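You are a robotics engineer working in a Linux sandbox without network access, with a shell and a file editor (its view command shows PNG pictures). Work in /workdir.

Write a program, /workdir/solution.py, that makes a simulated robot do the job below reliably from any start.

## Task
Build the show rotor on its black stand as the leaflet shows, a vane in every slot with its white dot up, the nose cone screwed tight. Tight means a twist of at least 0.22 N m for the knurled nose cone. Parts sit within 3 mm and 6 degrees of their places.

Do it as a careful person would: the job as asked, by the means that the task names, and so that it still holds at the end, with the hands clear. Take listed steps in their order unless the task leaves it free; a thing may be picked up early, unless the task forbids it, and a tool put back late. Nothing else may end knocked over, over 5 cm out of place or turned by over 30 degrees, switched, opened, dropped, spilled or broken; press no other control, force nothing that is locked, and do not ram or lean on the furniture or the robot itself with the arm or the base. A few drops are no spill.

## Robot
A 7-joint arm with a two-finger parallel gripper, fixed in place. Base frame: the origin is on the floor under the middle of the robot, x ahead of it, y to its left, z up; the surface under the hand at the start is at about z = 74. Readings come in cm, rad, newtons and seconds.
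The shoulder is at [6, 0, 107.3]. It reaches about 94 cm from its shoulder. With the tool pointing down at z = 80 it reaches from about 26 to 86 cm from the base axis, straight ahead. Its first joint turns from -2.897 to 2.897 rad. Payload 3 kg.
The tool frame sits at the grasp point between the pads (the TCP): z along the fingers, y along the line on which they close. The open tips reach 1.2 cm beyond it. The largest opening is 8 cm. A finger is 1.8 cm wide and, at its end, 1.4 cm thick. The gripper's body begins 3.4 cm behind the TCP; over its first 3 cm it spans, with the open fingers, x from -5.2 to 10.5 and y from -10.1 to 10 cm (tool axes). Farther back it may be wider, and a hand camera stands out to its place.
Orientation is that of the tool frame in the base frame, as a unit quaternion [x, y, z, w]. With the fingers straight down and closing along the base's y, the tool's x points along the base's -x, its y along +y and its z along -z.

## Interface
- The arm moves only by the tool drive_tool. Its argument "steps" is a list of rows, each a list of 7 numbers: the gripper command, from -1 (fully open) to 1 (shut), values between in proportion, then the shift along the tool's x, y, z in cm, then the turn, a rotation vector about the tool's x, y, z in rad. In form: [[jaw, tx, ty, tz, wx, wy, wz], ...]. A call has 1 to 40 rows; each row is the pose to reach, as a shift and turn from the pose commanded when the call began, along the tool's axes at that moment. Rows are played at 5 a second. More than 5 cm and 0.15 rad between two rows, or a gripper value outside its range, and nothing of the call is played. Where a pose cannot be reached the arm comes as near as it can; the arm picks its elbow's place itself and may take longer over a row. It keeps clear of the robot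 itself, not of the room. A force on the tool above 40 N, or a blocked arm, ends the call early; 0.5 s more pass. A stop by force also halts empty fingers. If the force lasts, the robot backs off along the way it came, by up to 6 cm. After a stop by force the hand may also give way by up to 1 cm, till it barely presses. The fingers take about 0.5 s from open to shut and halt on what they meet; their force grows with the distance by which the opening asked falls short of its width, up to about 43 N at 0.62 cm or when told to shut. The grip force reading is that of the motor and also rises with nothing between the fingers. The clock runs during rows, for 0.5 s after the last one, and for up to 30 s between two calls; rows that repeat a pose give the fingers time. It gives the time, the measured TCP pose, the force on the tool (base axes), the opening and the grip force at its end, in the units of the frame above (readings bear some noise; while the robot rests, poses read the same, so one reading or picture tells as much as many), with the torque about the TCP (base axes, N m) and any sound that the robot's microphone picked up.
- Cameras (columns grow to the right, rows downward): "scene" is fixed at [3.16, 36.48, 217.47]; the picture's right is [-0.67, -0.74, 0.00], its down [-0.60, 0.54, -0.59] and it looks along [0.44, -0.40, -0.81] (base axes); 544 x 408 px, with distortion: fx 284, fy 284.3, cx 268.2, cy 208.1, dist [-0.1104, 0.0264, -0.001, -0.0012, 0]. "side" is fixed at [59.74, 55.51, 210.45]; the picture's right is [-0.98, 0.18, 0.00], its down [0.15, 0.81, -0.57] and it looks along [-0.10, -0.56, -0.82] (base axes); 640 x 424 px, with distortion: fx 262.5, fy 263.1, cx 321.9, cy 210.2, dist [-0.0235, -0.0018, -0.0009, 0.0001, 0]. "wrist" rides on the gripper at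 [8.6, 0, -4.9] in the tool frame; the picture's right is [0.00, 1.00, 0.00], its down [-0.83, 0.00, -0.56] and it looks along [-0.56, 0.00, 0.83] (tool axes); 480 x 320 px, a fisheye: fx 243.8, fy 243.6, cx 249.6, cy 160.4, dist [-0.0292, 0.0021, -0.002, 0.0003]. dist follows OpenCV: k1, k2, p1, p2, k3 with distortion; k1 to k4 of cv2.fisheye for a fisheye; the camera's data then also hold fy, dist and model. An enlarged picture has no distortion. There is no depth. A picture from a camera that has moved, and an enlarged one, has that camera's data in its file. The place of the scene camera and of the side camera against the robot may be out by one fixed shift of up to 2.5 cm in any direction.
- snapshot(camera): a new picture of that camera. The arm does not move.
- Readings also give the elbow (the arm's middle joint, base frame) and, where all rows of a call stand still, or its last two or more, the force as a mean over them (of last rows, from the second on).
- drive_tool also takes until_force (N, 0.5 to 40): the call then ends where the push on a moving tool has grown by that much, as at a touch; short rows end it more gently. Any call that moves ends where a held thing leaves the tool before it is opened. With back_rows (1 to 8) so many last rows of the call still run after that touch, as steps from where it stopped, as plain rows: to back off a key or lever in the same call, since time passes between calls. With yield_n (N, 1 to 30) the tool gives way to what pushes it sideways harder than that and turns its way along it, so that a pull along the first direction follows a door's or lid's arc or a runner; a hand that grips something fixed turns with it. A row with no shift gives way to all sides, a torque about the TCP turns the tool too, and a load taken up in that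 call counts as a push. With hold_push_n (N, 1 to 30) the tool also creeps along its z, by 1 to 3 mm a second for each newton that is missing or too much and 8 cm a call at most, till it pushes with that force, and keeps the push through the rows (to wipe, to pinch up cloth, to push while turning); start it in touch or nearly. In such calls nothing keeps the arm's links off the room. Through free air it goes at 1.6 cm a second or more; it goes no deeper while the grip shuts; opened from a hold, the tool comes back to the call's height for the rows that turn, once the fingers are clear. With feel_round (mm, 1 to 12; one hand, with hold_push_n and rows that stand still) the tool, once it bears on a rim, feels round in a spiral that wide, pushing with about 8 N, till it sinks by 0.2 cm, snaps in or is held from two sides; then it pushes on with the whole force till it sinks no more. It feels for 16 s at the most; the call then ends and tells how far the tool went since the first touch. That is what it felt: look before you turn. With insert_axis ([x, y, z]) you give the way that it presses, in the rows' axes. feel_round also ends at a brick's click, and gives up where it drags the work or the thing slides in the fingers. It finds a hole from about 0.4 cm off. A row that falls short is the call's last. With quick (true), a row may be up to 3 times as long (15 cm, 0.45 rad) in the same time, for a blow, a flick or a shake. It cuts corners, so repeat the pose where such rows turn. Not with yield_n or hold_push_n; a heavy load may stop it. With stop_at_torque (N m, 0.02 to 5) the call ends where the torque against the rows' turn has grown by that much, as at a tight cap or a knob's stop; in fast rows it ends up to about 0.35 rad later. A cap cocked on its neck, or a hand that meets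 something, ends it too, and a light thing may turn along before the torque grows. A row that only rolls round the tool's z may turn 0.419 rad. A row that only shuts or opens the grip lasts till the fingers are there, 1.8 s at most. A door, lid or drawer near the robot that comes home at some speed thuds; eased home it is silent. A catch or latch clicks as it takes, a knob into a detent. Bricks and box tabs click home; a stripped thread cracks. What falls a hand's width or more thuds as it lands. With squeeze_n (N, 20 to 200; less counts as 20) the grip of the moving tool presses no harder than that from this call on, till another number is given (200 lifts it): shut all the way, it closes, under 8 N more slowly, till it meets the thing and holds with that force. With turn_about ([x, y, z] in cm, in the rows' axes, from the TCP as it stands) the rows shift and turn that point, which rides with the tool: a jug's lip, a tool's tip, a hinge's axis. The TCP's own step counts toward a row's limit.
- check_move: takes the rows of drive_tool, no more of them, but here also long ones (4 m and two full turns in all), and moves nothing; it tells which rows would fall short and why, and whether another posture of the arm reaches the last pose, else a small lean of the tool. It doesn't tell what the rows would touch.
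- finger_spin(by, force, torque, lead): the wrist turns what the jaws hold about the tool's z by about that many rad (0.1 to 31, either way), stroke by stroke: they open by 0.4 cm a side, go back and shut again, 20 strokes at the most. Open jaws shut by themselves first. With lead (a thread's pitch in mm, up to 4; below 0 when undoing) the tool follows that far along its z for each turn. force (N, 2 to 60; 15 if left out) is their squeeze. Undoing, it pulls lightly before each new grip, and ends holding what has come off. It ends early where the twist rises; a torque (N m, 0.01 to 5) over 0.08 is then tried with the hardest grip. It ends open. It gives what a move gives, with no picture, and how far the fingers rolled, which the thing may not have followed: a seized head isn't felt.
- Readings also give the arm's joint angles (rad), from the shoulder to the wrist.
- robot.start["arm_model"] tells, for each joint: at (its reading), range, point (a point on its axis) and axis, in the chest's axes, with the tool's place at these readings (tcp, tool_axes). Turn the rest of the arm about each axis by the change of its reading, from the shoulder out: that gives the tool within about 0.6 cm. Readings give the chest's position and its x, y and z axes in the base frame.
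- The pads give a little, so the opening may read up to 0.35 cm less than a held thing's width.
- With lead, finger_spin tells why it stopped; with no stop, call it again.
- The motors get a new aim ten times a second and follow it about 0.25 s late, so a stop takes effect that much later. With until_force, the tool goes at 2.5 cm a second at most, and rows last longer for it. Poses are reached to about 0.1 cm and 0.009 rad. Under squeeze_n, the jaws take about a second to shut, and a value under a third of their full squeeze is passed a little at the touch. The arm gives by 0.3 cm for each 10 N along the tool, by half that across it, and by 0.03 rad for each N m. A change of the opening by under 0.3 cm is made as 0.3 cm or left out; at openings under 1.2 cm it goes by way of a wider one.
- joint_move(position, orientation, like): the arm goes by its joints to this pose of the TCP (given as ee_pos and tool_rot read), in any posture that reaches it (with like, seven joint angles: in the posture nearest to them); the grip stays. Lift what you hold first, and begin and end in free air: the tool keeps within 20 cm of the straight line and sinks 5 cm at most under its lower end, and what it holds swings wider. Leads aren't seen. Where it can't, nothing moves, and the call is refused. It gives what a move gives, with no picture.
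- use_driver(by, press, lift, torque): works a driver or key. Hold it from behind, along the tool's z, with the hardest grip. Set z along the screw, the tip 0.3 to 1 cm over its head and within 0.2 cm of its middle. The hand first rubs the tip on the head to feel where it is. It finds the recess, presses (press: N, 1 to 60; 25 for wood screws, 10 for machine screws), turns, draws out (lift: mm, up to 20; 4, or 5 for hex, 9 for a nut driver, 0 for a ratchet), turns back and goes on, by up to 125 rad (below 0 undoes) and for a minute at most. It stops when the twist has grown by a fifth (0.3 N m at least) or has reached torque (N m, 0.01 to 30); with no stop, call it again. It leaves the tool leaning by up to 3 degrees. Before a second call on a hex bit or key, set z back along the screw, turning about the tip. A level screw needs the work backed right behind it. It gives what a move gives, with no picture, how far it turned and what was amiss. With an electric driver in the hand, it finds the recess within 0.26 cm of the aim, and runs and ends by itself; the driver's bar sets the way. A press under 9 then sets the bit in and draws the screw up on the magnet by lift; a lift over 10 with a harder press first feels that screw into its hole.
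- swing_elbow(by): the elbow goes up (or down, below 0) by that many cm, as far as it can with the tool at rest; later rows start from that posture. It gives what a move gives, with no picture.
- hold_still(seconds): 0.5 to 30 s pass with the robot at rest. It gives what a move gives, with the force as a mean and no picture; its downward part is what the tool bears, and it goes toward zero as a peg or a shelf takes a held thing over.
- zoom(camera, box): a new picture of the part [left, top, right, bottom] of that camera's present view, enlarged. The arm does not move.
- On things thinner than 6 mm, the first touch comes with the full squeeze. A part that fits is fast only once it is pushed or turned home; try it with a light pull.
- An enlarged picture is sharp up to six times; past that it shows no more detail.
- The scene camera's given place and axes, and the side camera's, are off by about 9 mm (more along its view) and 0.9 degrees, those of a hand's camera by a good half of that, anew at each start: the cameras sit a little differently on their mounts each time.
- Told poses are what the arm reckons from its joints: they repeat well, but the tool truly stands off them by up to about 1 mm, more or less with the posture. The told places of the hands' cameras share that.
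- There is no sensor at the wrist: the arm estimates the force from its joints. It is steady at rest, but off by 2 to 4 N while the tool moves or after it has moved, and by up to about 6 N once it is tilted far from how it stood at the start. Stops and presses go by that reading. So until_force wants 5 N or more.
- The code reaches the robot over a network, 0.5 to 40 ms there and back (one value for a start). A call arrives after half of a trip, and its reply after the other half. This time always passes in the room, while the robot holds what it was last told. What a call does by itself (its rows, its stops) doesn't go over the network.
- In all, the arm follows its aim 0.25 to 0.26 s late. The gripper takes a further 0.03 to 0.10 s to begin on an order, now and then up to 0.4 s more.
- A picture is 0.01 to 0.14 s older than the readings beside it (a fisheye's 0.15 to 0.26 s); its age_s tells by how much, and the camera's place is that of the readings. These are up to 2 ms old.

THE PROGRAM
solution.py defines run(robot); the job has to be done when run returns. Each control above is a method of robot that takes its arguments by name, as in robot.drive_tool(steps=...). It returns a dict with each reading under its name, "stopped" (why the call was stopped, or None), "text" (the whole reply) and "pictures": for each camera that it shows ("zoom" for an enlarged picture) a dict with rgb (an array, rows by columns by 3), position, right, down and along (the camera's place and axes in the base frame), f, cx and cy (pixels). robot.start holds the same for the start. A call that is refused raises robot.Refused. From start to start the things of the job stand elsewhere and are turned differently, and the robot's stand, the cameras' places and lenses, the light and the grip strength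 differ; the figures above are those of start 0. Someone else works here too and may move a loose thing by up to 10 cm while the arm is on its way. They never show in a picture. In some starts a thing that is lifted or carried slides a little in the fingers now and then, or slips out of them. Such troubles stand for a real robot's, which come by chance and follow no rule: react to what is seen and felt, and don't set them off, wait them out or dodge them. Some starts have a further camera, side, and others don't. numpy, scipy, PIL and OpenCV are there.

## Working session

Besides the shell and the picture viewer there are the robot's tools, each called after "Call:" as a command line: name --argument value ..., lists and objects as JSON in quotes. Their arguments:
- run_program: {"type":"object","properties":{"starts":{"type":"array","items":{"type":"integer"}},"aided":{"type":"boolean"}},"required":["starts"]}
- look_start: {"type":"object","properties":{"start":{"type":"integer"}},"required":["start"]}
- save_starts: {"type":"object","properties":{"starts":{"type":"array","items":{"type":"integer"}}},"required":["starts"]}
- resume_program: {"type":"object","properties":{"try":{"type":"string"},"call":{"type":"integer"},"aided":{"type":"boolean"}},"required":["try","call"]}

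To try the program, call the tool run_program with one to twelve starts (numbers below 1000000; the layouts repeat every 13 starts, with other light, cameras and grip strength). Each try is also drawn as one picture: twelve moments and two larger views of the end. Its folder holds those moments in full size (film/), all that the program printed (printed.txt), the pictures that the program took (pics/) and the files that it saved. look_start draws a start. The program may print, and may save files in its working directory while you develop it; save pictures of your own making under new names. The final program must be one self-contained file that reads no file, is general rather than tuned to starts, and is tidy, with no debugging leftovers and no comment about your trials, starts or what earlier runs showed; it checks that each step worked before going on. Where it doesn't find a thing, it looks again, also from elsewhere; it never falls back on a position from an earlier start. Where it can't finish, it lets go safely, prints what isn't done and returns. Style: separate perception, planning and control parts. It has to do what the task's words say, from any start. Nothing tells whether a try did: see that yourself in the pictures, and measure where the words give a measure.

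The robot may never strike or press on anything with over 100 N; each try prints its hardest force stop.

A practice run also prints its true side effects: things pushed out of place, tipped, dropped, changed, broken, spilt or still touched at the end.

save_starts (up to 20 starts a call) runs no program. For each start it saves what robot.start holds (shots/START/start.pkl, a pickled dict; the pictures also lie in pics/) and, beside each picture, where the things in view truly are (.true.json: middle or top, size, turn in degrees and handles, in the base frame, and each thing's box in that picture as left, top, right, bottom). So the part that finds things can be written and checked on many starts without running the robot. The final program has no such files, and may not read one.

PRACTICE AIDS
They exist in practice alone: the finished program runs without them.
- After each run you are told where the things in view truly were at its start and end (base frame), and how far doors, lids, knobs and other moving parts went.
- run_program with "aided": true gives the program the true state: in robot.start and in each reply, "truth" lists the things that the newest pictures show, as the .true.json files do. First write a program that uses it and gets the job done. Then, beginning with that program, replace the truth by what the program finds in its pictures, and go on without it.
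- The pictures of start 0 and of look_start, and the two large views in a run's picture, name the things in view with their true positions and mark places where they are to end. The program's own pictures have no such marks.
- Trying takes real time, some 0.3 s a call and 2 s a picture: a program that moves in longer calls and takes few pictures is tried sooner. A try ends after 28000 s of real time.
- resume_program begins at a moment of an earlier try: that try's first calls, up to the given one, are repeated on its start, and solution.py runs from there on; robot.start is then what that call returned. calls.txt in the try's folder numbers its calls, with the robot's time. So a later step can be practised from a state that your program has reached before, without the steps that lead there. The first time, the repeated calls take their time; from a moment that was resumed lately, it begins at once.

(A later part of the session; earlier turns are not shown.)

Call:
run_program --starts '[14,15,16,17,18,19,20,21,22,23,24,25]'

```text
start 14: the program ran to its end; ended at 926 s after 477 calls; force stops 0; side effects: none; picture: runs/015_start14/film.png
truly, at the start (base frame, cm): slotted rotor disc middle [24.7, 50.1, 76.1], turned -26.0 degrees; locking plate middle [45.9, 32.2, 75.0], turned -12.0 degrees; rotor vane middle [39.2, 55.2, 75.2], turned 27.0 degrees; rotor vane middle [38.9, 41.5, 75.2], turned 67.0 degrees; rotor vane middle [56.7, 62.1, 75.2], turned 50.0 degrees; rotor vane middle [27.4, 62.9, 75.2], turned -124.0 degrees; rotor vane middle [31.0, 79.1, 75.2], turned -60.0 degrees; rotor vane middle [66.3, 43.9, 75.4], turned -47.0 degrees; rotor vane middle [63.3, 15.1, 75.2], turned 166.0 degrees; rotor vane middle [84.0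, 21.8, 75.2], turned -105.0 degrees; rotor vane middle [53.1, 54.7, 75.2], turned 99.0 degrees; rotor vane middle [56.9, 26.5, 75.2], turned 48.0 degrees; knurled nose cone middle [52.1, 19.5, 76.1], turned -31.0 degrees; vane holder middle [43.4, 66.1, 74.7], turned -45.0 degrees
truly, at the end (base frame, cm): slotted rotor disc middle [50.5, 44.9, 81.1], turned -45.0 degrees; locking plate middle [50.5, 44.9, 82.8], turned 35.0 degrees; rotor vane middle [44.7, 41.9, 80.5], turned -153.0 degrees; rotor vane middle [45.9, 49.5, 80.5], turned 135.0 degrees; rotor vane middle [47.5, 39.1, 80.5], turned -117.0 degrees; rotor vane middle [57.0, 43.9, 80.5], turned -9.0 degrees; rotor vane middle [53.5, 50.7, 80.5], turned 63.0 degrees; rotor vane middle [44.1, 45.9, 80.5], turned 171.0 degrees; rotor vane middle [56.4, 47.9, 80.5], turned 27.0 degrees; rotor vane middle [49.5, 51.4, 80.5], turned 99.0 degrees; rotor vane middle [55.2, 40.3, 80.5], turned -45.0 degrees; rotor vane middle [51.6, 38.4, 80.5], turned -81.0 degrees; knurled nose cone middle [50.5, 44.9, 85.9], turned -144.0 degrees
Setback: the arm did not arrive (stopped in row 5: the held thing left the tool).
Setback: the locking plate has turned in the fingers.
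Setback: the nose cone does not get tight.
Setback: the nose cone is not where it was.
Setback: the nose cone is not where it was.
Setback: no part can be taken.
Setback: no part can be taken.
Setback: no part can be taken.
Setback: no part can be taken.
Setback: the nose cone is not where it was.
Setback: no part can be taken.
Setback: no part can be taken.
Gave up: the same step failed again and again. Not mounted: nose cone.

start 15: the program ran to its end; ended at 720 s after 376 calls; force stops 0; side effects: none; picture: runs/015_start15/film.png
truly, at the start (base frame, cm): slotted rotor disc middle [49.9, 44.6, 76.1], turned 106.0 degrees; locking plate middle [43.3, 10.9, 75.0], turned -177.0 degrees; rotor vane middle [54.4, 6.7, 75.2], turned -33.0 degrees; rotor vane middle [75.3, 47.5, 75.2], turned -109.0 degrees; rotor vane middle [67.0, 18.6, 75.2], turned 147.0 degrees; rotor vane middle [64.8, 51.4, 74.9], turned 143.0 degrees; rotor vane middle [56.6, 26.2, 75.2], turned -5.0 degrees; rotor vane middle [71.0, 10.0, 75.2], turned -90.0 degrees; rotor vane middle [54.3, -3.7, 75.2], turned 94.0 degrees; rotor vane middle [63.6, -23.8, 75.2], turned 83.0 degrees; rotor vane middle [63.3, -3.6, 75.5], turned 135.0 degrees; rotor vane middle [67.7, -12.5, 75.5], turned 64.0 degrees; knurled nose cone middle [46.7, -14.8, 76.1], turned -124.0 degrees
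truly, at the end (base frame, cm): slotted rotor disc middle [57.5, 16.0, 81.1], turned 89.0 degrees; locking plate middle [57.6, 16.0, 82.8], turned 28.0 degrees; rotor vane middle [51.2, 14.1, 80.5], turned -163.0 degrees; rotor vane middle [63.7, 13.9, 80.5], turned -19.0 degrees; rotor vane middle [57.4, 9.5, 80.5], turned -91.0 degrees; rotor vane middle [63.8, 18.0, 80.5], turned 17.0 degrees; rotor vane middle [53.6, 10.8, 80.5], turned -127.0 degrees; rotor vane middle [57.6, 22.6, 80.5], turned 89.0 degrees; rotor vane middle [53.7, 21.4, 80.5], turned 125.0 degrees; rotor vane middle [61.4, 21.3, 80.5], turned 53.0 degrees; rotor vane middle [51.3, 18.2, 80.5], turned 161.0 degrees; rotor vane middle [61.3, 10.7, 80.5], turned -55.0 degrees; knurled nose cone middle [57.5, 16.0, 85.9], turned 174.0 degrees; show rotor leaflet middle [87.5, 15.4, 87.3], turned -94.0 degrees; vane holder middle [67.6, -4.1, 74.7], turned -89.0 degrees; vane holder middle [64.5, 39.0, 74.7], turned -112.0 degrees
The rotor is built.

start 16: the program ran to its end; ended at 999 s after 480 calls; force stops 1, the hardest at 40 N; side effects: none; picture: runs/015_start16/film.png
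truly, at the start (base frame, cm): slotted rotor disc middle [41.6, 30.1, 76.1], turned 66.0 degrees; locking plate middle [48.0, -3.4, 75.0], turned 35.0 degrees; rotor vane middle [78.5, 49.5, 75.2], turned -74.0 degrees; rotor vane middle [66.5, 30.6, 75.6], turned 132.0 degrees; rotor vane middle [66.9, 36.0, 75.6], turned 180.0 degrees; rotor vane middle [57.6, 27.4, 75.2], turned 155.0 degrees; rotor vane middle [57.9, 44.5, 75.2], turned -52.0 degrees; rotor vane middle [67.7, 5.1, 75.2], turned 157.0 degrees; rotor vane middle [58.1, -10.8, 75.2], turned 87.0 degrees; rotor vane middle [68.1, 16.9, 75.2], turned -55.0 degrees; rotor vane middle [81.0, -10.3, 75.2], turned -9.0 degrees; rotor vane middle [49.2, -15.1, 75.2], turned -2.0 degrees; knurled nose cone middle [69.5, -22.5, 76.1], turned 17.0 degrees
truly, at the end (base frame, cm): slotted rotor disc middle [57.5, 16.0, 81.1], turned 91.0 degrees; locking plate middle [57.5, 16.0, 82.8], turned 48.0 degrees; rotor vane middle [61.3, 21.4, 80.5], turned 55.0 degrees; rotor vane middle [51.3, 13.9, 80.5], turned -161.0 degrees; rotor vane middle [53.7, 10.7, 80.5], turned -125.0 degrees; rotor vane middle [53.6, 21.3, 80.5], turned 127.0 degrees; rotor vane middle [61.4, 10.8, 80.5], turned -53.0 degrees; rotor vane middle [57.4, 22.6, 80.5], turned 91.0 degrees; rotor vane middle [57.6, 9.5, 80.5], turned -89.0 degrees; rotor vane middle [51.2, 18.0, 80.5], turned 163.0 degrees; rotor vane middle [63.7, 18.1, 80.5], turned 19.0 degrees; rotor vane middle [63.8, 14.1, 80.5], turned -17.0 degrees; knurled nose cone middle [57.5, 16.0, 85.9], turned -138.0 degrees
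Setback: the fingers met something.
Setback: the vane has turned in the fingers.
Setback: the nose cone does not get tight.
Setback: no part can be taken.
Setback: the nose cone is not where it was.
Setback: the nose cone is not where it was.
Setback: no part can be taken.
Setback: no part can be taken.
Setback: no part can be taken.
Setback: no part can be taken.
Setback: no part can be taken.
Setback: no part can be taken.
Gave up: the same step failed again and again. Not mounted: nose cone.

start 17: the program ran to its end; ended at 653 s after 407 calls; force stops 0; side effects: none; picture: runs/015_start17/film.png
truly, at the start (base frame, cm): slotted rotor disc middle [49.8, 55.3, 76.1], turned 172.0 degrees; locking plate middle [55.8, 35.1, 75.0], turned -88.0 degrees; rotor vane middle [74.4, 39.2, 75.2], turned 80.0 degrees; rotor vane middle [74.7, 25.6, 75.2], turned -112.0 degrees; rotor vane middle [75.5, 55.9, 75.2], turned 66.0 degrees; rotor vane middle [65.2, 36.8, 75.6], turned -52.0 degrees; rotor vane middle [63.4, 24.6, 75.2], turned 129.0 degrees; rotor vane middle [73.6, 1.4, 75.2], turned -137.0 degrees; rotor vane middle [66.5, -15.4, 75.2], turned -101.0 degrees; rotor vane middle [55.2, 0.7, 75.2], turned -57.0 degrees; rotor vane middle [60.9, -5.0, 75.4], turned 100.0 degrees; rotor vane middle [75.1, 10.9, 75.2], turned -87.0 degrees; knurled nose cone middle [47.5, 22.1, 76.1], turned -129.0 degrees; vane holder middle [65.9, 2.4, 74.7], turned -92.0 degrees
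truly, at the end (base frame, cm): slotted rotor disc middle [57.5, 21.0, 81.1], turned 91.0 degrees; locking plate middle [55.8, 35.1, 75.0], turned -88.0 degrees; rotor vane middle [57.3, 27.6, 80.3], turned 91.0 degrees; rotor vane middle [57.7, 14.4, 80.3], turned -89.0 degrees; rotor vane middle [48.7, 17.0, 74.9], turned 126.0 degrees; rotor vane middle [61.5, 15.8, 80.3], turned -53.0 degrees; rotor vane middle [61.3, 26.5, 80.3], turned 55.0 degrees; rotor vane middle [53.5, 26.3, 80.3], turned 127.0 degrees; rotor vane middle [51.3, 18.8, 80.3], turned -161.0 degrees; rotor vane middle [63.7, 23.2, 80.3], turned 19.0 degrees; rotor vane middle [51.2, 22.9, 80.3], turned 163.0 degrees; rotor vane middle [63.8, 19.1, 80.3], turned -17.0 degrees; knurled nose cone middle [36.6, 24.0, 76.1], turned -87.0 degrees
Setback: the arm did not arrive (the held thing left the tool).
Setback: no part can be taken.
Setback: no part can be taken.
Setback: no part can be taken.
Setback: no part can be taken.
Setback: no part can be taken.
Setback: no part can be taken.
Setback: no part can be taken.
Setback: no part can be taken.
Setback: no part can be taken.
Gave up: the same step failed again and again. Not mounted: vane, locking plate, nose cone.

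start 18: the program ran to its end; ended at 930 s after 453 calls; force stops 0; side effects: none; picture: runs/015_start18/film.png
truly, at the start (base frame, cm): slotted rotor disc middle [35.7, 22.9, 76.1], turned -97.0 degrees; locking plate middle [48.1, -1.0, 75.0], turned 118.0 degrees; rotor vane middle [72.1, 24.9, 75.2], turned 12.0 degrees; rotor vane middle [58.1, 50.4, 75.2], turned 0.0 degrees; rotor vane middle [73.8, 10.7, 75.2], turned 99.0 degrees; rotor vane middle [44.9, 11.4, 75.2], turned -180.0 degrees; rotor vane middle [59.1, 60.8, 75.2], turned 35.0 degrees; rotor vane middle [63.3, -20.8, 75.2], turned -166.0 degrees; rotor vane middle [57.6, -12.4, 75.2], turned 0.0 degrees; rotor vane middle [74.7, -2.6, 75.2], turned -100.0 degrees; rotor vane middle [66.2, 13.7, 75.2], turned -124.0 degrees; rotor vane middle [72.0, -19.6, 75.2], turned -34.0 degrees; knurled nose cone middle [46.1, -11.6, 76.1], turned -172.0 degrees; vane holder middle [67.4, -4.0, 74.7], turned -90.0 degrees
truly, at the end (base frame, cm): slotted rotor disc middle [57.5, 16.0, 81.1], turned -90.0 degrees; locking plate middle [57.5, 16.1, 82.8], turned 138.0 degrees; rotor vane middle [53.7, 21.4, 80.5], turned 126.0 degrees; rotor vane middle [61.3, 10.7, 80.5], turned -54.0 degrees; rotor vane middle [51.3, 18.1, 80.5], turned 162.0 degrees; rotor vane middle [57.6, 22.6, 80.5], turned 90.0 degrees; rotor vane middle [61.4, 21.3, 80.5], turned 53.0 degrees; rotor vane middle [63.8, 14.0, 80.5], turned -18.0 degrees; rotor vane middle [57.5, 9.5, 80.5], turned -90.0 degrees; rotor vane middle [53.6, 10.8, 80.5], turned -126.0 degrees; rotor vane middle [51.3, 14.0, 80.5], turned -162.0 degrees; rotor vane middle [63.8, 18.0, 80.5], turned 18.0 degrees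; knurled nose cone middle [57.5, 16.0, 85.9], turned 62.0 degrees; vane holder middle [67.4, -4.0, 74.7], turned -90.0 degrees; vane holder middle [67.4, 36.0, 74.7], turned -90.0 degrees; show rotor leaflet middle [90.0, 13.9, 87.3], turned -86.0 degrees
Setback: the arm did not arrive (stopped in row 5: the held thing left the tool).
Setback: the arm did not arrive (the held thing left the tool).
Setback: the arm did not arrive (the held thing left the tool).
Setback: the arm did not arrive (stopped in row 5: the held thing left the tool).
Setback: the arm did not arrive (the held thing left the tool).
The rotor is built.

start 19: the program ran to its end; ended at 952 s after 452 calls; force stops 2, the hardest at 40 N; side effects: none; picture: runs/015_start19/film.png
truly, at the start (base frame, cm): slotted rotor disc middle [53.2, 42.8, 76.1], turned -134.0 degrees; locking plate middle [46.6, 7.5, 75.0], turned -115.0 degrees; rotor vane middle [67.5, 48.8, 75.2], turned -125.0 degrees; rotor vane middle [81.7, 43.1, 75.2], turned 65.0 degrees; rotor vane middle [67.9, 18.3, 75.2], turned 16.0 degrees; rotor vane middle [53.8, 29.8, 75.2], turned -171.0 degrees; rotor vane middle [66.0, 27.7, 75.6], turned 179.0 degrees; rotor vane middle [46.2, 23.2, 75.2], turned 51.0 degrees; rotor vane middle [33.1, 7.8, 75.2], turned -179.0 degrees; rotor vane middle [55.4, -13.4, 75.2], turned -42.0 degrees; rotor vane middle [44.2, -22.9, 75.2], turned -53.0 degrees; rotor vane middle [68.8, 10.4, 75.2], turned -52.0 degrees; knurled nose cone middle [41.8, -13.0, 76.1], turned -11.0 degrees
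truly, at the end (base frame, cm): slotted rotor disc middle [57.5, 16.0, 81.1], turned -89.0 degrees; locking plate middle [57.6, 16.0, 82.8], turned -144.0 degrees; rotor vane middle [63.8, 14.0, 80.5], turned -17.0 degrees; rotor vane middle [63.7, 18.1, 80.5], turned 19.0 degrees; rotor vane middle [57.4, 22.6, 80.5], turned 91.0 degrees; rotor vane middle [51.3, 13.9, 80.5], turned -161.0 degrees; rotor vane middle [53.7, 10.6, 80.5], turned -125.0 degrees; rotor vane middle [51.2, 18.0, 80.5], turned 163.0 degrees; rotor vane middle [57.6, 9.4, 80.5], turned -89.0 degrees; rotor vane middle [61.4, 10.7, 80.5], turned -53.0 degrees; rotor vane middle [61.3, 21.3, 80.5], turned 55.0 degrees; rotor vane middle [53.6, 21.3, 80.5], turned 127.0 degrees; knurled nose cone middle [57.5, 16.0, 85.9], turned -134.0 degrees; vane holder middle [66.5, 35.2, 74.7], turned -90.0 degrees; show rotor leaflet middle [85.3, 9.6, 87.3], turned -91.0 degrees; vane holder middle [67.4, -4.0, 74.7], turned -90.0 degrees
Setback: the nose cone is not where it was.
Setback: the nose cone does not get tight.
Setback: the nose cone is not where it was.
Setback: no part can be taken.
Setback: no part can be taken.
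Setback: the nose cone is not where it was.
Setback: the nose cone is not where it was.
Setback: no part can be taken.
Setback: the nose cone is not where it was.
Setback: the nose cone is not where it was.
Gave up: the same step failed again and again. Not mounted: nose cone.

start 20: the program ran to its end; ended at 929 s after 557 calls; force stops 0; side effects: none; picture: runs/015_start20/film.png
truly, at the start (base frame, cm): slotted rotor disc middle [55.6, -6.4, 76.1], turned -94.0 degrees; locking plate middle [63.6, -59.1, 75.0], turned 3.0 degrees; rotor vane middle [78.3, 16.4, 75.2], turned -161.0 degrees; rotor vane middle [84.5, 8.8, 75.2], turned 93.0 degrees; rotor vane middle [73.4, -21.5, 75.2], turned -33.0 degrees; rotor vane middle [53.2, -17.2, 75.2], turned -57.0 degrees; rotor vane middle [71.9, -6.2, 75.6], turned 180.0 degrees; rotor vane middle [55.1, -29.2, 75.2], turned 15.0 degrees; rotor vane middle [65.8, -35.2, 75.2], turned -85.0 degrees; rotor vane middle [48.4, -38.3, 75.2], turned 134.0 degrees; rotor vane middle [57.3, -36.4, 75.2], turned 71.0 degrees; rotor vane middle [79.0, -34.5, 75.2], turned -81.0 degrees; knurled nose cone middle [48.4, -52.3, 76.1], turned 145.0 degrees; vane holder middle [72.4, 1.0, 74.7], turned -90.0 degrees
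truly, at the end (base frame, cm): slotted rotor disc middle [62.5, -19.0, 81.1], turned -90.0 degrees; locking plate middle [62.5, -19.0, 82.8], turned -107.0 degrees; rotor vane middle [66.3, -13.7, 80.5], turned 54.0 degrees; rotor vane middle [68.7, -16.9, 80.5], turned 18.0 degrees; rotor vane middle [68.7, -21.0, 80.5], turned -18.0 degrees; rotor vane middle [56.2, -17.0, 80.5], turned 162.0 degrees; rotor vane middle [58.6, -13.7, 80.5], turned 126.0 degrees; rotor vane middle [62.4, -12.4, 80.5], turned 90.0 degrees; rotor vane middle [56.2, -21.1, 80.5], turned -162.0 degrees; rotor vane middle [62.5, -25.5, 80.5], turned -90.0 degrees; rotor vane middle [66.4, -24.3, 80.5], turned -54.0 degrees; rotor vane middle [58.7, -24.3, 80.5], turned -126.0 degrees; knurled nose cone middle [62.5, -19.0, 85.9], turned 83.0 degrees; vane holder middle [72.4, -39.0, 74.7], turned -90.0 degrees; vane holder middle [72.3, 1.1, 74.7], turned -89.0 degrees; show rotor leaflet middle [93.2, -18.8, 87.3], turned -93.0 degrees
Setback: the vane does not go on.
Setback: the fingers hold no vane.
Setback: the vane does not go on.
Setback: the arm did not arrive (the held thing left the tool).
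The rotor is built.

start 21: the program ran to its end; ended at 754 s after 363 calls; force stops 0; side effects: none; picture: runs/015_start21/film.png
truly, at the start (base frame, cm): slotted rotor disc middle [79.8, 7.5, 76.1], turned 90.0 degrees; locking plate middle [50.5, -7.0, 75.0], turned 100.0 degrees; rotor vane middle [56.5, 12.6, 75.2], turned -18.0 degrees; rotor vane middle [75.5, 39.5, 75.6], turned 84.0 degrees; rotor vane middle [82.1, 17.6, 75.2], turned -135.0 degrees; rotor vane middle [52.4, 22.7, 75.2], turned 11.0 degrees; rotor vane middle [66.3, 16.6, 75.2], turned -60.0 degrees; rotor vane middle [81.6, -30.4, 75.2], turned 1.0 degrees; rotor vane middle [70.6, -0.7, 75.2], turned 45.0 degrees; rotor vane middle [58.0, -30.4, 75.2], turned 41.0 degrees; rotor vane middle [76.5, -16.7, 75.6], turned 92.0 degrees; rotor vane middle [62.2, -7.9, 75.2], turned 98.0 degrees; knurled nose cone middle [70.3, -16.1, 76.1], turned -143.0 degrees
truly, at the end (base frame, cm): slotted rotor disc middle [67.5, 6.0, 81.1], turned 94.0 degrees; locking plate middle [67.5, 6.0, 82.8], turned 115.0 degrees; rotor vane middle [63.3, 11.0, 80.5], turned 130.0 degrees; rotor vane middle [73.9, 4.4, 80.5], turned -14.0 degrees; rotor vane middle [61.4, 3.5, 80.5], turned -158.0 degrees; rotor vane middle [67.9, -0.6, 80.5], turned -86.0 degrees; rotor vane middle [67.1, 12.5, 80.5], turned 94.0 degrees; rotor vane middle [71.0, 11.5, 80.5], turned 58.0 degrees; rotor vane middle [64.0, 0.4, 80.5], turned -122.0 degrees; rotor vane middle [73.6, 8.4, 80.5], turned 22.0 degrees; rotor vane middle [71.7, 1.0, 80.5], turned -50.0 degrees; rotor vane middle [61.1, 7.6, 80.5], turned 166.0 degrees; knurled nose cone middle [67.5, 6.0, 85.9], turned 62.0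 degrees; vane holder middle [79.8, -14.8, 74.7], turned -92.0 degrees; show rotor leaflet middle [98.4, -1.7, 87.3], turned -92.0 degrees; vane holder middle [75.8, 31.8, 74.7], turned -99.0 degrees
The rotor is built.

start 22: the program ran to its end; ended at 1044 s after 441 calls; force stops 1, the hardest at 40 N; side effects: none; picture: runs/015_start22/film.png
truly, at the start (base frame, cm): slotted rotor disc middle [52.0, 22.0, 76.1], turned 12.0 degrees; locking plate middle [62.3, -40.2, 75.0], turned 69.0 degrees; rotor vane middle [82.7, 21.5, 75.2], turned -77.0 degrees; rotor vane middle [63.3, 30.2, 75.2], turned -32.0 degrees; rotor vane middle [68.7, 7.4, 75.2], turned -11.0 degrees; rotor vane middle [61.6, 21.8, 75.2], turned -112.0 degrees; rotor vane middle [57.6, 7.2, 75.2], turned 42.0 degrees; rotor vane middle [60.9, -15.2, 75.2], turned -135.0 degrees; rotor vane middle [57.7, -26.4, 75.2], turned 72.0 degrees; rotor vane middle [44.2, -26.0, 75.2], turned -107.0 degrees; rotor vane middle [69.2, -13.9, 75.4], turned 135.0 degrees; rotor vane middle [73.0, -34.5, 75.2], turned -166.0 degrees; knurled nose cone middle [71.4, -1.6, 76.1], turned -68.0 degrees
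truly, at the end (base frame, cm): slotted rotor disc middle [62.5, 1.0, 81.1], turned -89.0 degrees; locking plate middle [62.6, 1.0, 82.8], turned 98.0 degrees; rotor vane middle [58.6, 6.2, 80.5], turned 126.0 degrees; rotor vane middle [56.3, 2.9, 80.5], turned 163.0 degrees; rotor vane middle [66.3, 6.3, 80.5], turned 54.0 degrees; rotor vane middle [68.8, 3.0, 80.5], turned 18.0 degrees; rotor vane middle [68.8, -1.0, 80.5], turned -17.0 degrees; rotor vane middle [66.5, -4.3, 80.5], turned -53.0 degrees; rotor vane middle [62.5, 7.5, 80.5], turned 90.0 degrees; rotor vane middle [56.3, -1.2, 80.5], turned -161.0 degrees; rotor vane middle [62.6, -5.6, 80.5], turned -89.0 degrees; rotor vane middle [58.7, -4.4, 80.5], turned -125.0 degrees; knurled nose cone middle [62.5, 1.0, 85.9], turned 131.0 degrees; vane holder middle [72.4, 21.0, 74.7], turned -90.0 degrees; show rotor leaflet middle [93.9, -8.3, 87.3], turned -94.0 degrees; vane holder middle [74.1, -17.9, 74.7], turned -100.0 degrees
Setback: the nose cone does not get tight.
Setback: no part can be taken.
Setback: no part can be taken.
Setback: no part can be taken.
Setback: the nose cone is not where it was.
Setback: no part can be taken.
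Setback: no part can be taken.
Setback: no part can be taken.
Setback: no part can be taken.
Setback: the nose cone is not where it was.
Gave up: the same step failed again and again. Not mounted: nose cone.

start 23: the program ran to its end; ended at 1216 s after 648 calls; force stops 0; side effects: none; picture: runs/015_start23/film.png
truly, at the start (base frame, cm): slotted rotor disc middle [35.3, 48.1, 76.1], turned 148.0 degrees; locking plate middle [49.5, 28.7, 75.0], turned -25.0 degrees; rotor vane middle [46.8, 72.0, 74.9], turned 124.0 degrees; rotor vane middle [59.0, 57.7, 75.2], turned 161.0 degrees; rotor vane middle [44.7, 52.2, 75.2], turned -36.0 degrees; rotor vane middle [35.1, 81.7, 75.2], turned 112.0 degrees; rotor vane middle [24.1, 50.1, 75.2], turned -113.0 degrees; rotor vane middle [82.8, 27.4, 75.2], turned -74.0 degrees; rotor vane middle [73.6, 25.7, 75.2], turned -149.0 degrees; rotor vane middle [63.2, 49.9, 75.3], turned 58.0 degrees; rotor vane middle [84.7, 41.3, 75.2], turned 75.0 degrees; rotor vane middle [60.6, 19.4, 75.2], turned -145.0 degrees; knurled nose cone middle [66.7, 29.4, 76.1], turned -99.0 degrees
truly, at the end (base frame, cm): slotted rotor disc middle [50.5, 44.9, 81.1], turned 135.0 degrees; locking plate middle [50.6, 44.9, 82.8], turned -80.0 degrees; rotor vane middle [51.6, 38.4, 80.5], turned -81.0 degrees; rotor vane middle [44.7, 41.9, 80.5], turned -153.0 degrees; rotor vane middle [45.9, 49.5, 80.5], turned 135.0 degrees; rotor vane middle [49.5, 51.4, 80.5], turned 99.0 degrees; rotor vane middle [47.6, 39.1, 80.5], turned -117.0 degrees; rotor vane middle [53.5, 50.8, 80.5], turned 63.0 degrees; rotor vane middle [57.0, 43.9, 80.5], turned -9.0 degrees; rotor vane middle [44.0, 45.9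, 80.5], turned 171.0 degrees; rotor vane middle [56.4, 47.9, 80.5], turned 27.0 degrees; rotor vane middle [55.2, 40.3, 80.5], turned -45.0 degrees; knurled nose cone middle [50.6, 44.9, 85.9], turned 158.0 degrees; vane holder middle [69.1, 40.3, 74.7], turned -49.0 degrees; vane holder middle [43.6, 65.6, 74.7], turned -43.0 degrees; show rotor leaflet middle [71.4, 66.4, 87.3], turned -45.0 degrees
Setback: the stand's pose is unclear.
Setback: the arm did not arrive (stopped in row 5: the held thing left the tool).
Setback: the arm did not arrive (the held thing left the tool).
Setback: the vane is not where it was.
Setback: the vane is not where it was.
Setback: the vane is not in the fingers as it should be.
Setback: the arm did not arrive (stopped in row 4: the held thing left the tool).
Setback: the arm did not arrive (the held thing left the tool).
Setback: the arm did not arrive (stopped in row 5: the held thing left the tool).
Setback: the arm did not arrive (stopped in row 4: the held thing left the tool).
The rotor is built.

start 24: the program ran to its end; ended at 714 s after 368 calls; force stops 0; side effects: none; picture: runs/015_start24/film.png
truly, at the start (base frame, cm): slotted rotor disc middle [52.7, 44.3, 76.1], turned 176.0 degrees; locking plate middle [43.3, 8.3, 75.0], turned 13.0 degrees; rotor vane middle [69.7, 21.3, 75.2], turned 108.0 degrees; rotor vane middle [76.8, 50.5, 75.2], turned 63.0 degrees; rotor vane middle [65.0, 50.1, 75.2], turned 33.0 degrees; rotor vane middle [51.9, 23.3, 75.2], turned -19.0 degrees; rotor vane middle [50.9, 30.2, 75.2], turned 138.0 degrees; rotor vane middle [57.5, -6.8, 75.2], turned 4.0 degrees; rotor vane middle [49.8, -19.6, 75.2], turned -112.0 degrees; rotor vane middle [70.7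, -21.3, 75.2], turned 161.0 degrees; rotor vane middle [44.7, -2.0, 75.2], turned 8.0 degrees; rotor vane middle [79.3, -5.8, 75.2], turned 63.0 degrees; knurled nose cone middle [46.4, -9.6, 76.1], turned -166.0 degrees; vane holder middle [67.4, 36.0, 74.7], turned -90.0 degrees; vane holder middle [67.4, -4.0, 74.7], turned -90.0 degrees
truly, at the end (base frame, cm): slotted rotor disc middle [57.5, 16.0, 81.1], turned 91.0 degrees; locking plate middle [57.5, 16.0, 82.8], turned 11.0 degrees; rotor vane middle [57.6, 9.4, 80.5], turned -89.0 degrees; rotor vane middle [53.7, 10.7, 80.5], turned -125.0 degrees; rotor vane middle [53.6, 21.3, 80.5], turned 127.0 degrees; rotor vane middle [63.8, 14.0, 80.5], turned -17.0 degrees; rotor vane middle [61.4, 10.7, 80.5], turned -53.0 degrees; rotor vane middle [61.3, 21.3, 80.5], turned 55.0 degrees; rotor vane middle [51.2, 18.0, 80.5], turned 163.0 degrees; rotor vane middle [51.3, 13.9, 80.5], turned -161.0 degrees; rotor vane middle [63.7, 18.1, 80.5], turned 19.0 degrees; rotor vane middle [57.4, 22.6, 80.5], turned 91.0 degrees; knurled nose cone middle [57.5, 16.0, 85.9], turned 15.0 degrees; vane holder middle [67.4, -4.0, 74.7], turned -90.0 degrees; vane holder middle [67.4, 36.0, 74.7], turned -90.0 degrees; show rotor leaflet middle [88.3, 20.4, 87.3], turned -93.0 degrees
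Setback: the vane has turned in the fingers.
The rotor is built.

start 25: the program ran to its end; ended at 875 s after 464 calls; force stops 0; side effects: none; picture: runs/015_start25/film.png
truly, at the start (base frame, cm): slotted rotor disc middle [55.2, 54.1, 76.1], turned 148.0 degrees; locking plate middle [45.4, 0.6, 75.0], turned 23.0 degrees; rotor vane middle [78.2, 28.8, 75.2], turned -36.0 degrees; rotor vane middle [47.5, 35.5, 75.2], turned 117.0 degrees; rotor vane middle [60.7, 36.9, 75.2], turned -132.0 degrees; rotor vane middle [70.8, 21.7, 75.2], turned -3.0 degrees; rotor vane middle [58.1, 17.5, 75.2], turned -35.0 degrees; rotor vane middle [48.1, 19.0, 75.2], turned -121.0 degrees; rotor vane middle [70.0, 28.7, 75.2], turned -106.0 degrees; rotor vane middle [80.2, 15.3, 75.2], turned -86.0 degrees; rotor vane middle [67.0, 0.9, 75.3], turned 104.0 degrees; rotor vane middle [71.0, -11.9, 75.2], turned 131.0 degrees; knurled nose cone middle [80.9, -1.8, 76.1], turned 86.0 degrees; vane holder middle [72.4, 6.0, 74.7], turned -90.0 degrees
truly, at the end (base frame, cm): slotted rotor disc middle [62.5, 26.0, 81.1], turned 91.0 degrees; locking plate middle [62.5, 26.0, 82.8], turned 53.0 degrees; rotor vane middle [58.5, 31.2, 80.5], turned 127.0 degrees; rotor vane middle [56.3, 23.8, 80.5], turned -161.0 degrees; rotor vane middle [68.7, 28.1, 80.5], turned 19.0 degrees; rotor vane middle [62.7, 19.4, 80.5], turned -89.0 degrees; rotor vane middle [66.5, 20.7, 80.5], turned -53.0 degrees; rotor vane middle [62.4, 32.5, 80.5], turned 91.0 degrees; rotor vane middle [56.2, 27.8, 80.5], turned 163.0 degrees; rotor vane middle [58.8, 20.6, 80.5], turned -125.0 degrees; rotor vane middle [68.8, 24.1, 80.5], turned -17.0 degrees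; rotor vane middle [66.2, 31.3, 80.5], turned 55.0 degrees; knurled nose cone middle [62.5, 26.0, 85.9], turned -29.0 degrees; vane holder middle [72.4, 46.0, 74.7], turned -90.0 degrees; vane holder middle [72.4, 6.0, 74.7], turned -90.0 degrees; show rotor leaflet middle [95.8, 23.7, 87.3], turned -90.0 degrees
Setback: the arm did not arrive (stopped in row 5: the held thing left the tool).
Setback: the arm did not arrive (the held thing left the tool).
Setback: the vane is not in the fingers as it should be.
Setback: the vane is not where it was.
Setback: the arm did not arrive (the held thing left the tool).
The rotor is built.
```

```bash
cd /workdir && for s in 14 15 16 18 19 20 21 22 23 24 25; do echo "== $s: $(grep -B1 -m1 screw runs/015_start$s/dev.txt | head -1 | cut -c1-90)"; grep -A1 -E "screw" runs/015_start$s/dev.txt | grep -E "screw|line|MOUNTED" | sed 's/the twist at the wrist rose to the torque asked for/TORQUE/; s/  */ /g; s/screw //; s/ \[\]//; s/; the commanded.*rolled/ rolled/' | cut -c1-150 | tr '\n' '|'; echo; done; cat /tmp/fake.txt
```

```text
== 14: [525]  #124 grip -0.09 0.04 1.60 -0.8 1.3 -152.0 w 3.88 sup 0.78 z 10.54
[591] None rolled 18.5 z 85.93|[656] None rolled 15.708 z 85.7|[729] None rolled 15.708 z 86.52|[769] the grip shut on nothing rolled 4.363 z 89.27|[771] the jaws are shut, and hold nothing rolled 0.0 z 89.27|[773] the jaws are shut, and hold nothing rolled 0.0 z 89.27|[775] the jaws are shut, and hold nothing rolled 0.0 z 89.28|[777] the jaws are shut, and hold nothing rolled 0.0 z 89.28|
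== 15: [537]  #110 grip -0.04 0.03 1.48 -0.4 0.5 166.4 w 3.93 sup 0.75 z 10.62
[604] None rolled 19.199 z 85.75|[674] TORQUE rolled 14.87 z 85.44|[715] TORQUE rolled 1.641 z 85.58|[716] #111 MOUNTED 13 -0.05 -0.02 0.17 -1.1 -0.1 -0.8 sup 0.82|
== 16: [552]  #116 grip 0.04 -0.02 1.37 -0.4 0.6 162.9 w 3.87 sup 0.80 z 10.58
[617] None rolled 17.453 z 85.61|[681] None rolled 15.708 z 85.36|[752] None rolled 11.798 z 85.96|[826] None rolled 8.203 z 87.07|[852] the force on the tool passed its limit at 40 N (the readings are from after the stop) rolled 1.047 z 89.27|[855] the jaws are shut, and hold nothing rolled 0.0 z 89.27|[857] the jaws are shut, and hold nothing rolled 0.0 z 89.27|[859] the jaws are shut, and hold nothing rolled 0.0 z 89.27|
== 18: [681]  #140 grip 0.07 0.04 1.57 -0.2 1.0 161.2 w 3.9 sup 0.66 z 10.55
[748] None rolled 17.977 z 85.82|[812] None rolled 15.708 z 85.53|[877] None rolled 6.231 z 85.63|[911] TORQUE rolled 1.065 z 85.76|[925] TORQUE rolled 0.297 z 85.44|[927] #141 MOUNTED 13 0.03 0.06 0.14 -1.3 0.1 -0.2 sup 0.72|
== 19: [502]  #112 grip 0.10 0.14 1.57 -0.2 0.8 -175.3 w 3.96 sup 0.58 z 10.63
[565] None rolled 18.326 z 85.82|[626] None rolled 15.708 z 85.53|[685] TORQUE rolled 6.37 z 86.01|[693] the force on the tool passed its limit at 40 N (the readings are from after the stop) rolled 1.501 z 85.6|[713] TORQUE rolled 0.192 z 85.59|[733] None rolled 3.002 z 85.6|[759] the force on the tool passed its limit at 40 N (the readings are from after the stop) rolled 3.368 z 85.74|[812] TORQUE rolled 4.765 z 86.06|
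== 20: [763]  #182 grip -0.02 0.05 1.44 -1.0 0.8 134.7 w 3.94 sup 0.70 z 10.57
[828] None rolled 19.199 z 85.67|[899] TORQUE rolled 14.975 z 85.25|[924] TORQUE rolled 1.798 z 85.27|[926] #183 MOUNTED 13 -0.09 0.01 0.16 -1.2 0.2 0.5 sup 0.77|
== 21: [474]  #116 grip -0.07 0.19 1.53 0.4 1.1 -168.8 w 3.94 sup 0.70 z 10.57
[538] None rolled 18.151 z 86.05|[601] None rolled 15.708 z 85.82|[670] TORQUE rolled 9.355 z 86.16|[682] None rolled 3.002 z 85.67|[723] TORQUE rolled 5.166 z 85.99|[749] TORQUE rolled 1.588 z 85.63|[751] #117 MOUNTED 13 -0.05 0.02 0.18 -0.5 -1.0 -0.1 sup 0.80|
== 22: [484]  #107 grip -0.01 0.03 1.52 -0.4 0.9 -175.9 w 3.96 sup 0.73 z 10.49
[550] None rolled 18.151 z 85.73|[613] None rolled 15.708 z 85.53|[680] None rolled 9.948 z 85.81|[720] TORQUE rolled 4.032 z 85.97|[751] None rolled 3.002 z 85.51|[822] None rolled 13.806 z 86.25|[898] the force on the tool passed its limit at 40 N (the readings are from after the stop) rolled 11.222 z 89.25|[900] the jaws are shut, and hold nothing rolled 0.0 z 89.25|
== 23: [997]  #208 grip -0.02 -0.02 1.50 -0.4 0.1 175.5 w 3.95 sup 0.73 z 10.57
[1061] None rolled 18.151 z 85.85|[1124] None rolled 15.708 z 85.66|[1160] TORQUE rolled 3.211 z 85.65|[1186] None rolled 3.002 z 85.68|[1199] TORQUE rolled 0.017 z 85.67|[1211] TORQUE rolled 0.017 z 85.67|[1212] #209 MOUNTED 13 0.07 0.02 0.14 -0.8 -0.6 -0.5 sup 0.74|
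== 24: [529]  #112 grip -0.03 0.00 1.73 -0.3 -0.0 165.4 w 3.88 sup 0.72 z 10.61
[593] None rolled 16.406 z 86.15|[656] None rolled 16.232 z 85.76|[693] TORQUE rolled 3.194 z 85.87|[709] TORQUE rolled 0.716 z 85.49|[711] #113 MOUNTED 13 0.07 -0.02 0.19 0.6 -0.7 -0.6 sup 0.80|
== 25: [706]  #145 grip 0.00 -0.00 1.91 -0.1 -1.1 178.6 w 3.89 sup 0.80 z 10.53
[771] None rolled 17.977 z 86.3|[834] None rolled 15.708 z 86.03|[855] TORQUE rolled 0.035 z 86.04|[870] TORQUE rolled 0.541 z 85.48|[872] #146 MOUNTED 13 0.06 0.01 0.17 0.7 -1.0 -0.3 sup 0.83|
0 ok {'swing': 154, 'inspect': 39, 'pick': 39, 'drop': 9, 'refused': 1} {} 33s
1 ok {'swing': 72, 'inspect': 17, 'pick': 17, 'drop': 1, 'refused': 1} {} 22s
2 ok {'swing': 144, 'inspect': 35, 'pick': 35, 'drop': 9} {} 251s
/workdir/lib.py:1178: RuntimeWarning: invalid value encountered in arcsin
  pitch, roll = np.arcsin(tool[2, :2])
3 ok {'swing': 118, 'inspect': 28, 'pick': 28, 'drop': 7} {} 65s
4 FAILED 3 {'swing': 120, 'inspect': 20, 'pick': 20, 'drop': 4} {'no part can be taken.': 9} 75s
5 ok {'swing': 81, 'inspect': 19, 'pick': 19, 'drop': 2} {} 32s
6 ok {'swing': 96, 'inspect': 25, 'pick': 25, 'drop': 5} {} 39s
7 FAILED 3 {'swing': 122, 'inspect': 19, 'pick': 19, 'drop': 5} {'no part can be taken.': 10} 66s
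8 FAILED 3 {'swing': 96, 'inspect': 13, 'pick': 13, 'drop': 2, 'refused': 1} {'no part can be taken.': 10} 56s
9 ok {'swing': 113, 'inspect': 27, 'pick': 27, 'drop': 7} {} 88s
10 ok {'swing': 95, 'inspect': 23, 'pick': 23, 'drop': 2} {} 53s
11 FAILED 3 {'swing': 203, 'inspect': 33, 'pick': 33, 'drop': 15} {'no part can be taken.': 10} 123s
12 ok {'swing': 91, 'inspect': 22, 'pick': 22, 'drop': 4} {} 53s
0 ok {'swing': 101, 'inspect': 24, 'pick': 24, 'drop': 4} {} 35s
1 ok {'swing': 109, 'inspect': 26, 'pick': 26, 'drop': 6} {} 23s
2 ok {'swing': 125, 'inspect': 30, 'pick': 30, 'drop': 7} {} 27s
3 ok {'swing': 187, 'inspect': 41, 'pick': 41, 'drop': 12, 'refused': 2} {} 38s
4 ok {'swing': 88, 'inspect': 21, 'pick': 21, 'drop': 3} {} 25s
5 ok {'swing': 71, 'inspect': 17, 'pick': 17, 'drop': 2, 'refused': 1} {} 16s
6 ok {'swing': 88, 'inspect': 20, 'pick': 20, 'drop': 3, 'refused': 1} {} 16s
7 ok {'swing': 59, 'inspect': 15, 'pick': 15} {} 11s
/workdir/lib.py:1178: RuntimeWarning: invalid value encountered in arcsin
  pitch, roll = np.arcsin(tool[2, :2])
8 ok {'swing': 122, 'inspect': 27, 'pick': 27, 'drop': 6, 'refused': 2} {} 22s
9 ok {'swing': 85, 'inspect': 20, 'pick': 20, 'drop': 3, 'refused': 1} {} 16s
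10 FAILED 3 {'swing': 161, 'inspect': 26, 'pick': 26, 'drop': 7, 'short': 1} {'the arm did not arrive (it fell short).': 1, 'no part can be taken.': 10} 36s
11 ok {'swing': 117, 'inspect': 25, 'pick': 25, 'drop': 6} {} 20s
12 ok {'swing': 161, 'inspect': 35, 'pick': 35, 'drop': 11} {} 26s
```

```bash
cd /workdir && tail -25 runs/013_start0/solution.py; cat runs/013_start0/printed.txt | cut -c1-200 | tail -45; cat runs/012_start0/printed.txt | cut -c1-700 | tail -8; tail -12 runs/015_start22/calls.txt | head -3; grep -n finger_spin runs/015_start22/calls.txt runs/015_start14/calls.txt runs/015_start23/calls.txt | head -20
```

```text
def run(robot):
    robot.finger_spin(by=31,force=25,torque=0.35,lead=1.25)
    robot.drive_tool(steps=[[1,0,0,0,0,0,0]]*4)
    for sign,n in ((1,16),(-1,36)):
        out=[]
        for k in range(n):
            r=robot.drive_tool(steps=[[1,0,0,0,0,0,sign*0.004]]*3); out.append('%.3f:%.2f'%(r['joint angles'][6],r['torque'][2]))
            if r['torque'][2]>0.7: break
        print(' '.join(out))
0.873:0.21 0.874:0.18 0.876:0.26 0.883:0.24 0.885:0.36 0.887:0.32 0.894:0.49 0.895:0.35 0.895:0.42 0.904:0.30 0.906:0.46 0.913:0.56 0.915:0.50 0.915:0.41 0.922:0.58 0.923:0.32
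0.925:0.42 0.925:0.26 0.925:0.09 0.920:-0.10 0.918:0.11 0.915:-0.04 0.913:-0.13 0.908:0.02 0.904:-0.05 0.902:-0.11 0.899:-0.08 0.897:-0.17 0.888:-0.20 0.885:0.01 0.883:-0.05 0.881:-0.11 0.878:-0.18 0.
stopped in row 5: the torque grew by the amount asked; the commanded pose is now the measured one
{'stopped': None, 't': 647.3, 'ee_pos': [57.48, 16.04, 85.66], 'force': [0.8, 1.6, 0.1], 'mean force': [0.99, 1.77, 0.31], 'torque': [-0.13, 0.06, 0.08], 'width': 6.38, 'gripper_force': 0.0, 'joint angles': [0.71, 0.353, -0.394, 2.255, 0.251, 0.576, 0.888], "joints allow a turn about the tool's z of": [1.745, -5.411]}
TEXT ]
{'stopped': 'the twist at the wrist rose to the torque asked for', 't': 660.0, 'ee_pos': [57.45, 16.06, 85.65], 'force': [0.2, 1.3, -0.4], 'mean force': [0.18, 1.2, -0.61], 'torque': [-0.11, 0.06, -0.03], 'width': 5.92, 'gripper_force': 0.1, 'joint angles': [0.712, 0.353, -0.396, 2.257, 0.257, 0.576, 0.937], 'fingers rolled': 0.017, 'strokes': 2}
TEXT ]
fingers rolled: 0.017
strokes: 2
stopped: the twist at the wrist rose to the torque asked for
430 1025.9 s zoom
431 1028.0 s joint_move
432 1028.1 s zoom
runs/015_start22/calls.txt:333:333 549.6 s finger_spin
runs/015_start22/calls.txt:334:334 612.6 s finger_spin
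runs/015_start22/calls.txt:335:335 680.1 s finger_spin
runs/015_start22/calls.txt:336:336 720.4 s finger_spin
runs/015_start22/calls.txt:338:338 751.1 s finger_spin
runs/015_start22/calls.txt:339:339 822.0 s finger_spin
runs/015_start22/calls.txt:340:340 898.1 s finger_spin
runs/015_start22/calls.txt:341:341 900.2 s finger_spin
runs/015_start14/calls.txt:364:364 591.2 s finger_spin
runs/015_start14/calls.txt:365:365 655.5 s finger_spin
runs/015_start14/calls.txt:366:366 729.0 s finger_spin
runs/015_start14/calls.txt:367:367 769.1 s finger_spin
runs/015_start14/calls.txt:368:368 771.1 s finger_spin
runs/015_start14/calls.txt:369:369 773.1 s finger_spin
runs/015_start14/calls.txt:370:370 775.1 s finger_spin
runs/015_start14/calls.txt:371:371 777.1 s finger_spin
runs/015_start23/calls.txt:636:636 1061.2 s finger_spin
runs/015_start23/calls.txt:637:637 1123.7 s finger_spin
runs/015_start23/calls.txt:638:638 1160.2 s finger_spin
runs/015_start23/calls.txt:639:639 1186.1 s finger_spin
```

```bash
cd /workdir && cp solution.py /tmp/keep.py && cat > solution.py <<'EOF'
import numpy as np
def yaw(r):
    c=[t for t in r.get('truth',[]) if 'cone' in t['name']]
    return (c[0]['yaw'],c[0]['centre'][2]) if c else None
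def run(robot):
    print({k:v for k,v in robot.start.items() if k not in('pictures','truth','arm_model','text')})
    def tq(j,n=5):
        rs=[robot.drive_tool(steps=[[j,0,0,0,0,0,0]]) for _ in range(n)]
        return rs[-1],np.array([r['torque'][2] for r in rs])
    r,t=tq(-0.3,10); print('open',t,yaw(r),r.keys())
    for stroke in range(3):
        r=robot.drive_tool(steps=[[1,0,0,0,0,0,0]]*4); r,t=tq(1); print('shut',r['width'],r['gripper_force'],'%.2f'%t.mean(),yaw(r),r['ee_pos'])
        out=[]
        for k in range(8):
            robot.drive_tool(steps=[[1,0,0,0,0,0,0.05],[1,0,0,0,0,0,0.1],[1,0,0,0,0,0,0.1]]); r,t=tq(1,4)
            out.append('%.0f:%.2f:%s'%(np.degrees(r['joint angles'][6]),t.mean(),yaw(r)))
        print(*out,r['ee_pos'],r['width'])
        robot.drive_tool(steps=[[-0.3,0,0,0,0,0,0]]*3); r,t=tq(-0.3); print('open %.2f'%t.mean(),yaw(r))
        robot.drive_tool(steps=[[-0.3,0,0,0,0,0,-0.2*k] for k in range(1,5)])
EOF
```

```text
(no output)
```

Call:
resume_program --try "015_start22" --call 334 --aided true

```text
start 22: the program ran to its end; ended at 754 s after 169 calls; force stops 0; side effects: none; picture: runs/016_start22/film.png
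truly, at the start (base frame, cm): slotted rotor disc middle [52.0, 22.0, 76.1], turned 12.0 degrees; locking plate middle [62.3, -40.2, 75.0], turned 69.0 degrees; rotor vane middle [82.7, 21.5, 75.2], turned -77.0 degrees; rotor vane middle [63.3, 30.2, 75.2], turned -32.0 degrees; rotor vane middle [68.7, 7.4, 75.2], turned -11.0 degrees; rotor vane middle [61.6, 21.8, 75.2], turned -112.0 degrees; rotor vane middle [57.6, 7.2, 75.2], turned 42.0 degrees; rotor vane middle [60.9, -15.2, 75.2], turned -135.0 degrees; rotor vane middle [57.7, -26.4, 75.2], turned 72.0 degrees; rotor vane middle [44.2, -26.0, 75.2], turned -107.0 degrees; rotor vane middle [69.2, -13.9, 75.4], turned 135.0 degrees; rotor vane middle [73.0, -34.5, 75.2], turned -166.0 degrees; knurled nose cone middle [71.4, -1.6, 76.1], turned -68.0 degrees
truly, at the end (base frame, cm): slotted rotor disc middle [62.5, 1.0, 81.1], turned -89.0 degrees; locking plate middle [62.6, 1.0, 82.8], turned 98.0 degrees; rotor vane middle [58.6, 6.2, 80.5], turned 126.0 degrees; rotor vane middle [56.3, 2.9, 80.5], turned 163.0 degrees; rotor vane middle [66.3, 6.3, 80.5], turned 54.0 degrees; rotor vane middle [68.7, 3.0, 80.5], turned 18.0 degrees; rotor vane middle [68.8, -1.0, 80.5], turned -17.0 degrees; rotor vane middle [66.5, -4.3, 80.5], turned -53.0 degrees; rotor vane middle [62.5, 7.5, 80.5], turned 90.0 degrees; rotor vane middle [56.3, -1.2, 80.5], turned -161.0 degrees; rotor vane middle [62.6, -5.6, 80.5], turned -89.0 degrees; rotor vane middle [58.7, -4.4, 80.5], turned -125.0 degrees; knurled nose cone middle [62.5, 1.0, 85.9], turned 142.0 degrees; vane holder middle [74.1, -17.9, 74.7], turned -100.0 degrees; vane holder middle [72.4, 21.0, 74.7], turned -90.0 degrees; show rotor leaflet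 middle [93.9, -8.3, 87.3], turned -94.0 degrees
{'stopped': None, 't': 612.6, 'ee_pos': [62.46, 0.92, 85.54], 'tool_rot': [0.935, 0.353, 0.006, 0.001], 'force': [-0.8, 0.1, -0.4], 'mean force': [-0.86, -0.03, -0.29], 'torque': [-0.26, -0.13, 0.1], 'width': 6.01, 'gripper_force': 0.0, 'joint angles': [0.714, 0.494, -0.688, 2.154, 0.525, 0.649, 2.075], 'elbow': [24.99, 9.5, 132.11], 'chest position': [0.01, -0.02, 107.29], 'chest axes': [[1.0, 0.0, 0.0], [0.0, 1.0, 0.0], [0.0, 0.0, 1.0]], 'fingers rolled': 15.708, 'strokes': 6}
open [0.09 0.09 0.09 0.09 0.09 0.09 0.09 0.09 0.09 0.09] (159.0, 85.9) dict_keys(['stopped', 'text', 't', 'ee_pos', 'tool_rot', 'force', 'mean force', 'torque', 'width', 'gripper_force', 'joint angles', 'elbow', "joints allow a turn about the tool's z of", 'chest position', 'chest axes', 'truth', 'pictures'])
shut 3.89 29.4 0.06 (159.0, 85.9) [62.47, 0.91, 85.55]
119:0.06:(155.0, 85.9) 119:0.27:(150.0, 85.9) 118:0.34:(148.0, 85.9) 118:0.20:(146.0, 85.9) 118:0.17:(146.0, 85.9) 118:0.17:(146.0, 85.9) 118:0.19:(146.0, 85.9) 118:0.17:(146.0, 85.9) [62.39, 0.9, 85.57] 3.94
open 0.10 (146.0, 85.9)
shut 3.92 30.0 0.03 (146.0, 85.9) [62.48, 0.89, 85.55]
79:0.10:(146.0, 85.9) 84:0.24:(145.0, 85.9) 90:0.24:(144.0, 85.9) 96:0.15:(143.0, 85.9) 102:-0.04:(143.0, 85.9) 107:0.13:(143.0, 85.9) 113:0.23:(143.0, 85.9) 118:0.40:(143.0, 85.9) [62.48, 0.96, 85.57] 3.92
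open 0.13 (143.0, 85.9)
shut 3.94 30.3 -0.06 (143.0, 85.9) [62.48, 0.93, 85.56]
79:0.15:(143.0, 85.9) 84:0.28:(143.0, 85.9) 90:0.17:(142.0, 85.9) 95:0.21:(142.0, 85.9) 101:0.03:(142.0, 85.9) 107:-0.09:(142.0, 85.9) 113:0.18:(142.0, 85.9) 118:0.45:(142.0, 85.9) [62.51, 0.97, 85.58] 3.89
open 0.14 (142.0, 85.9)
```

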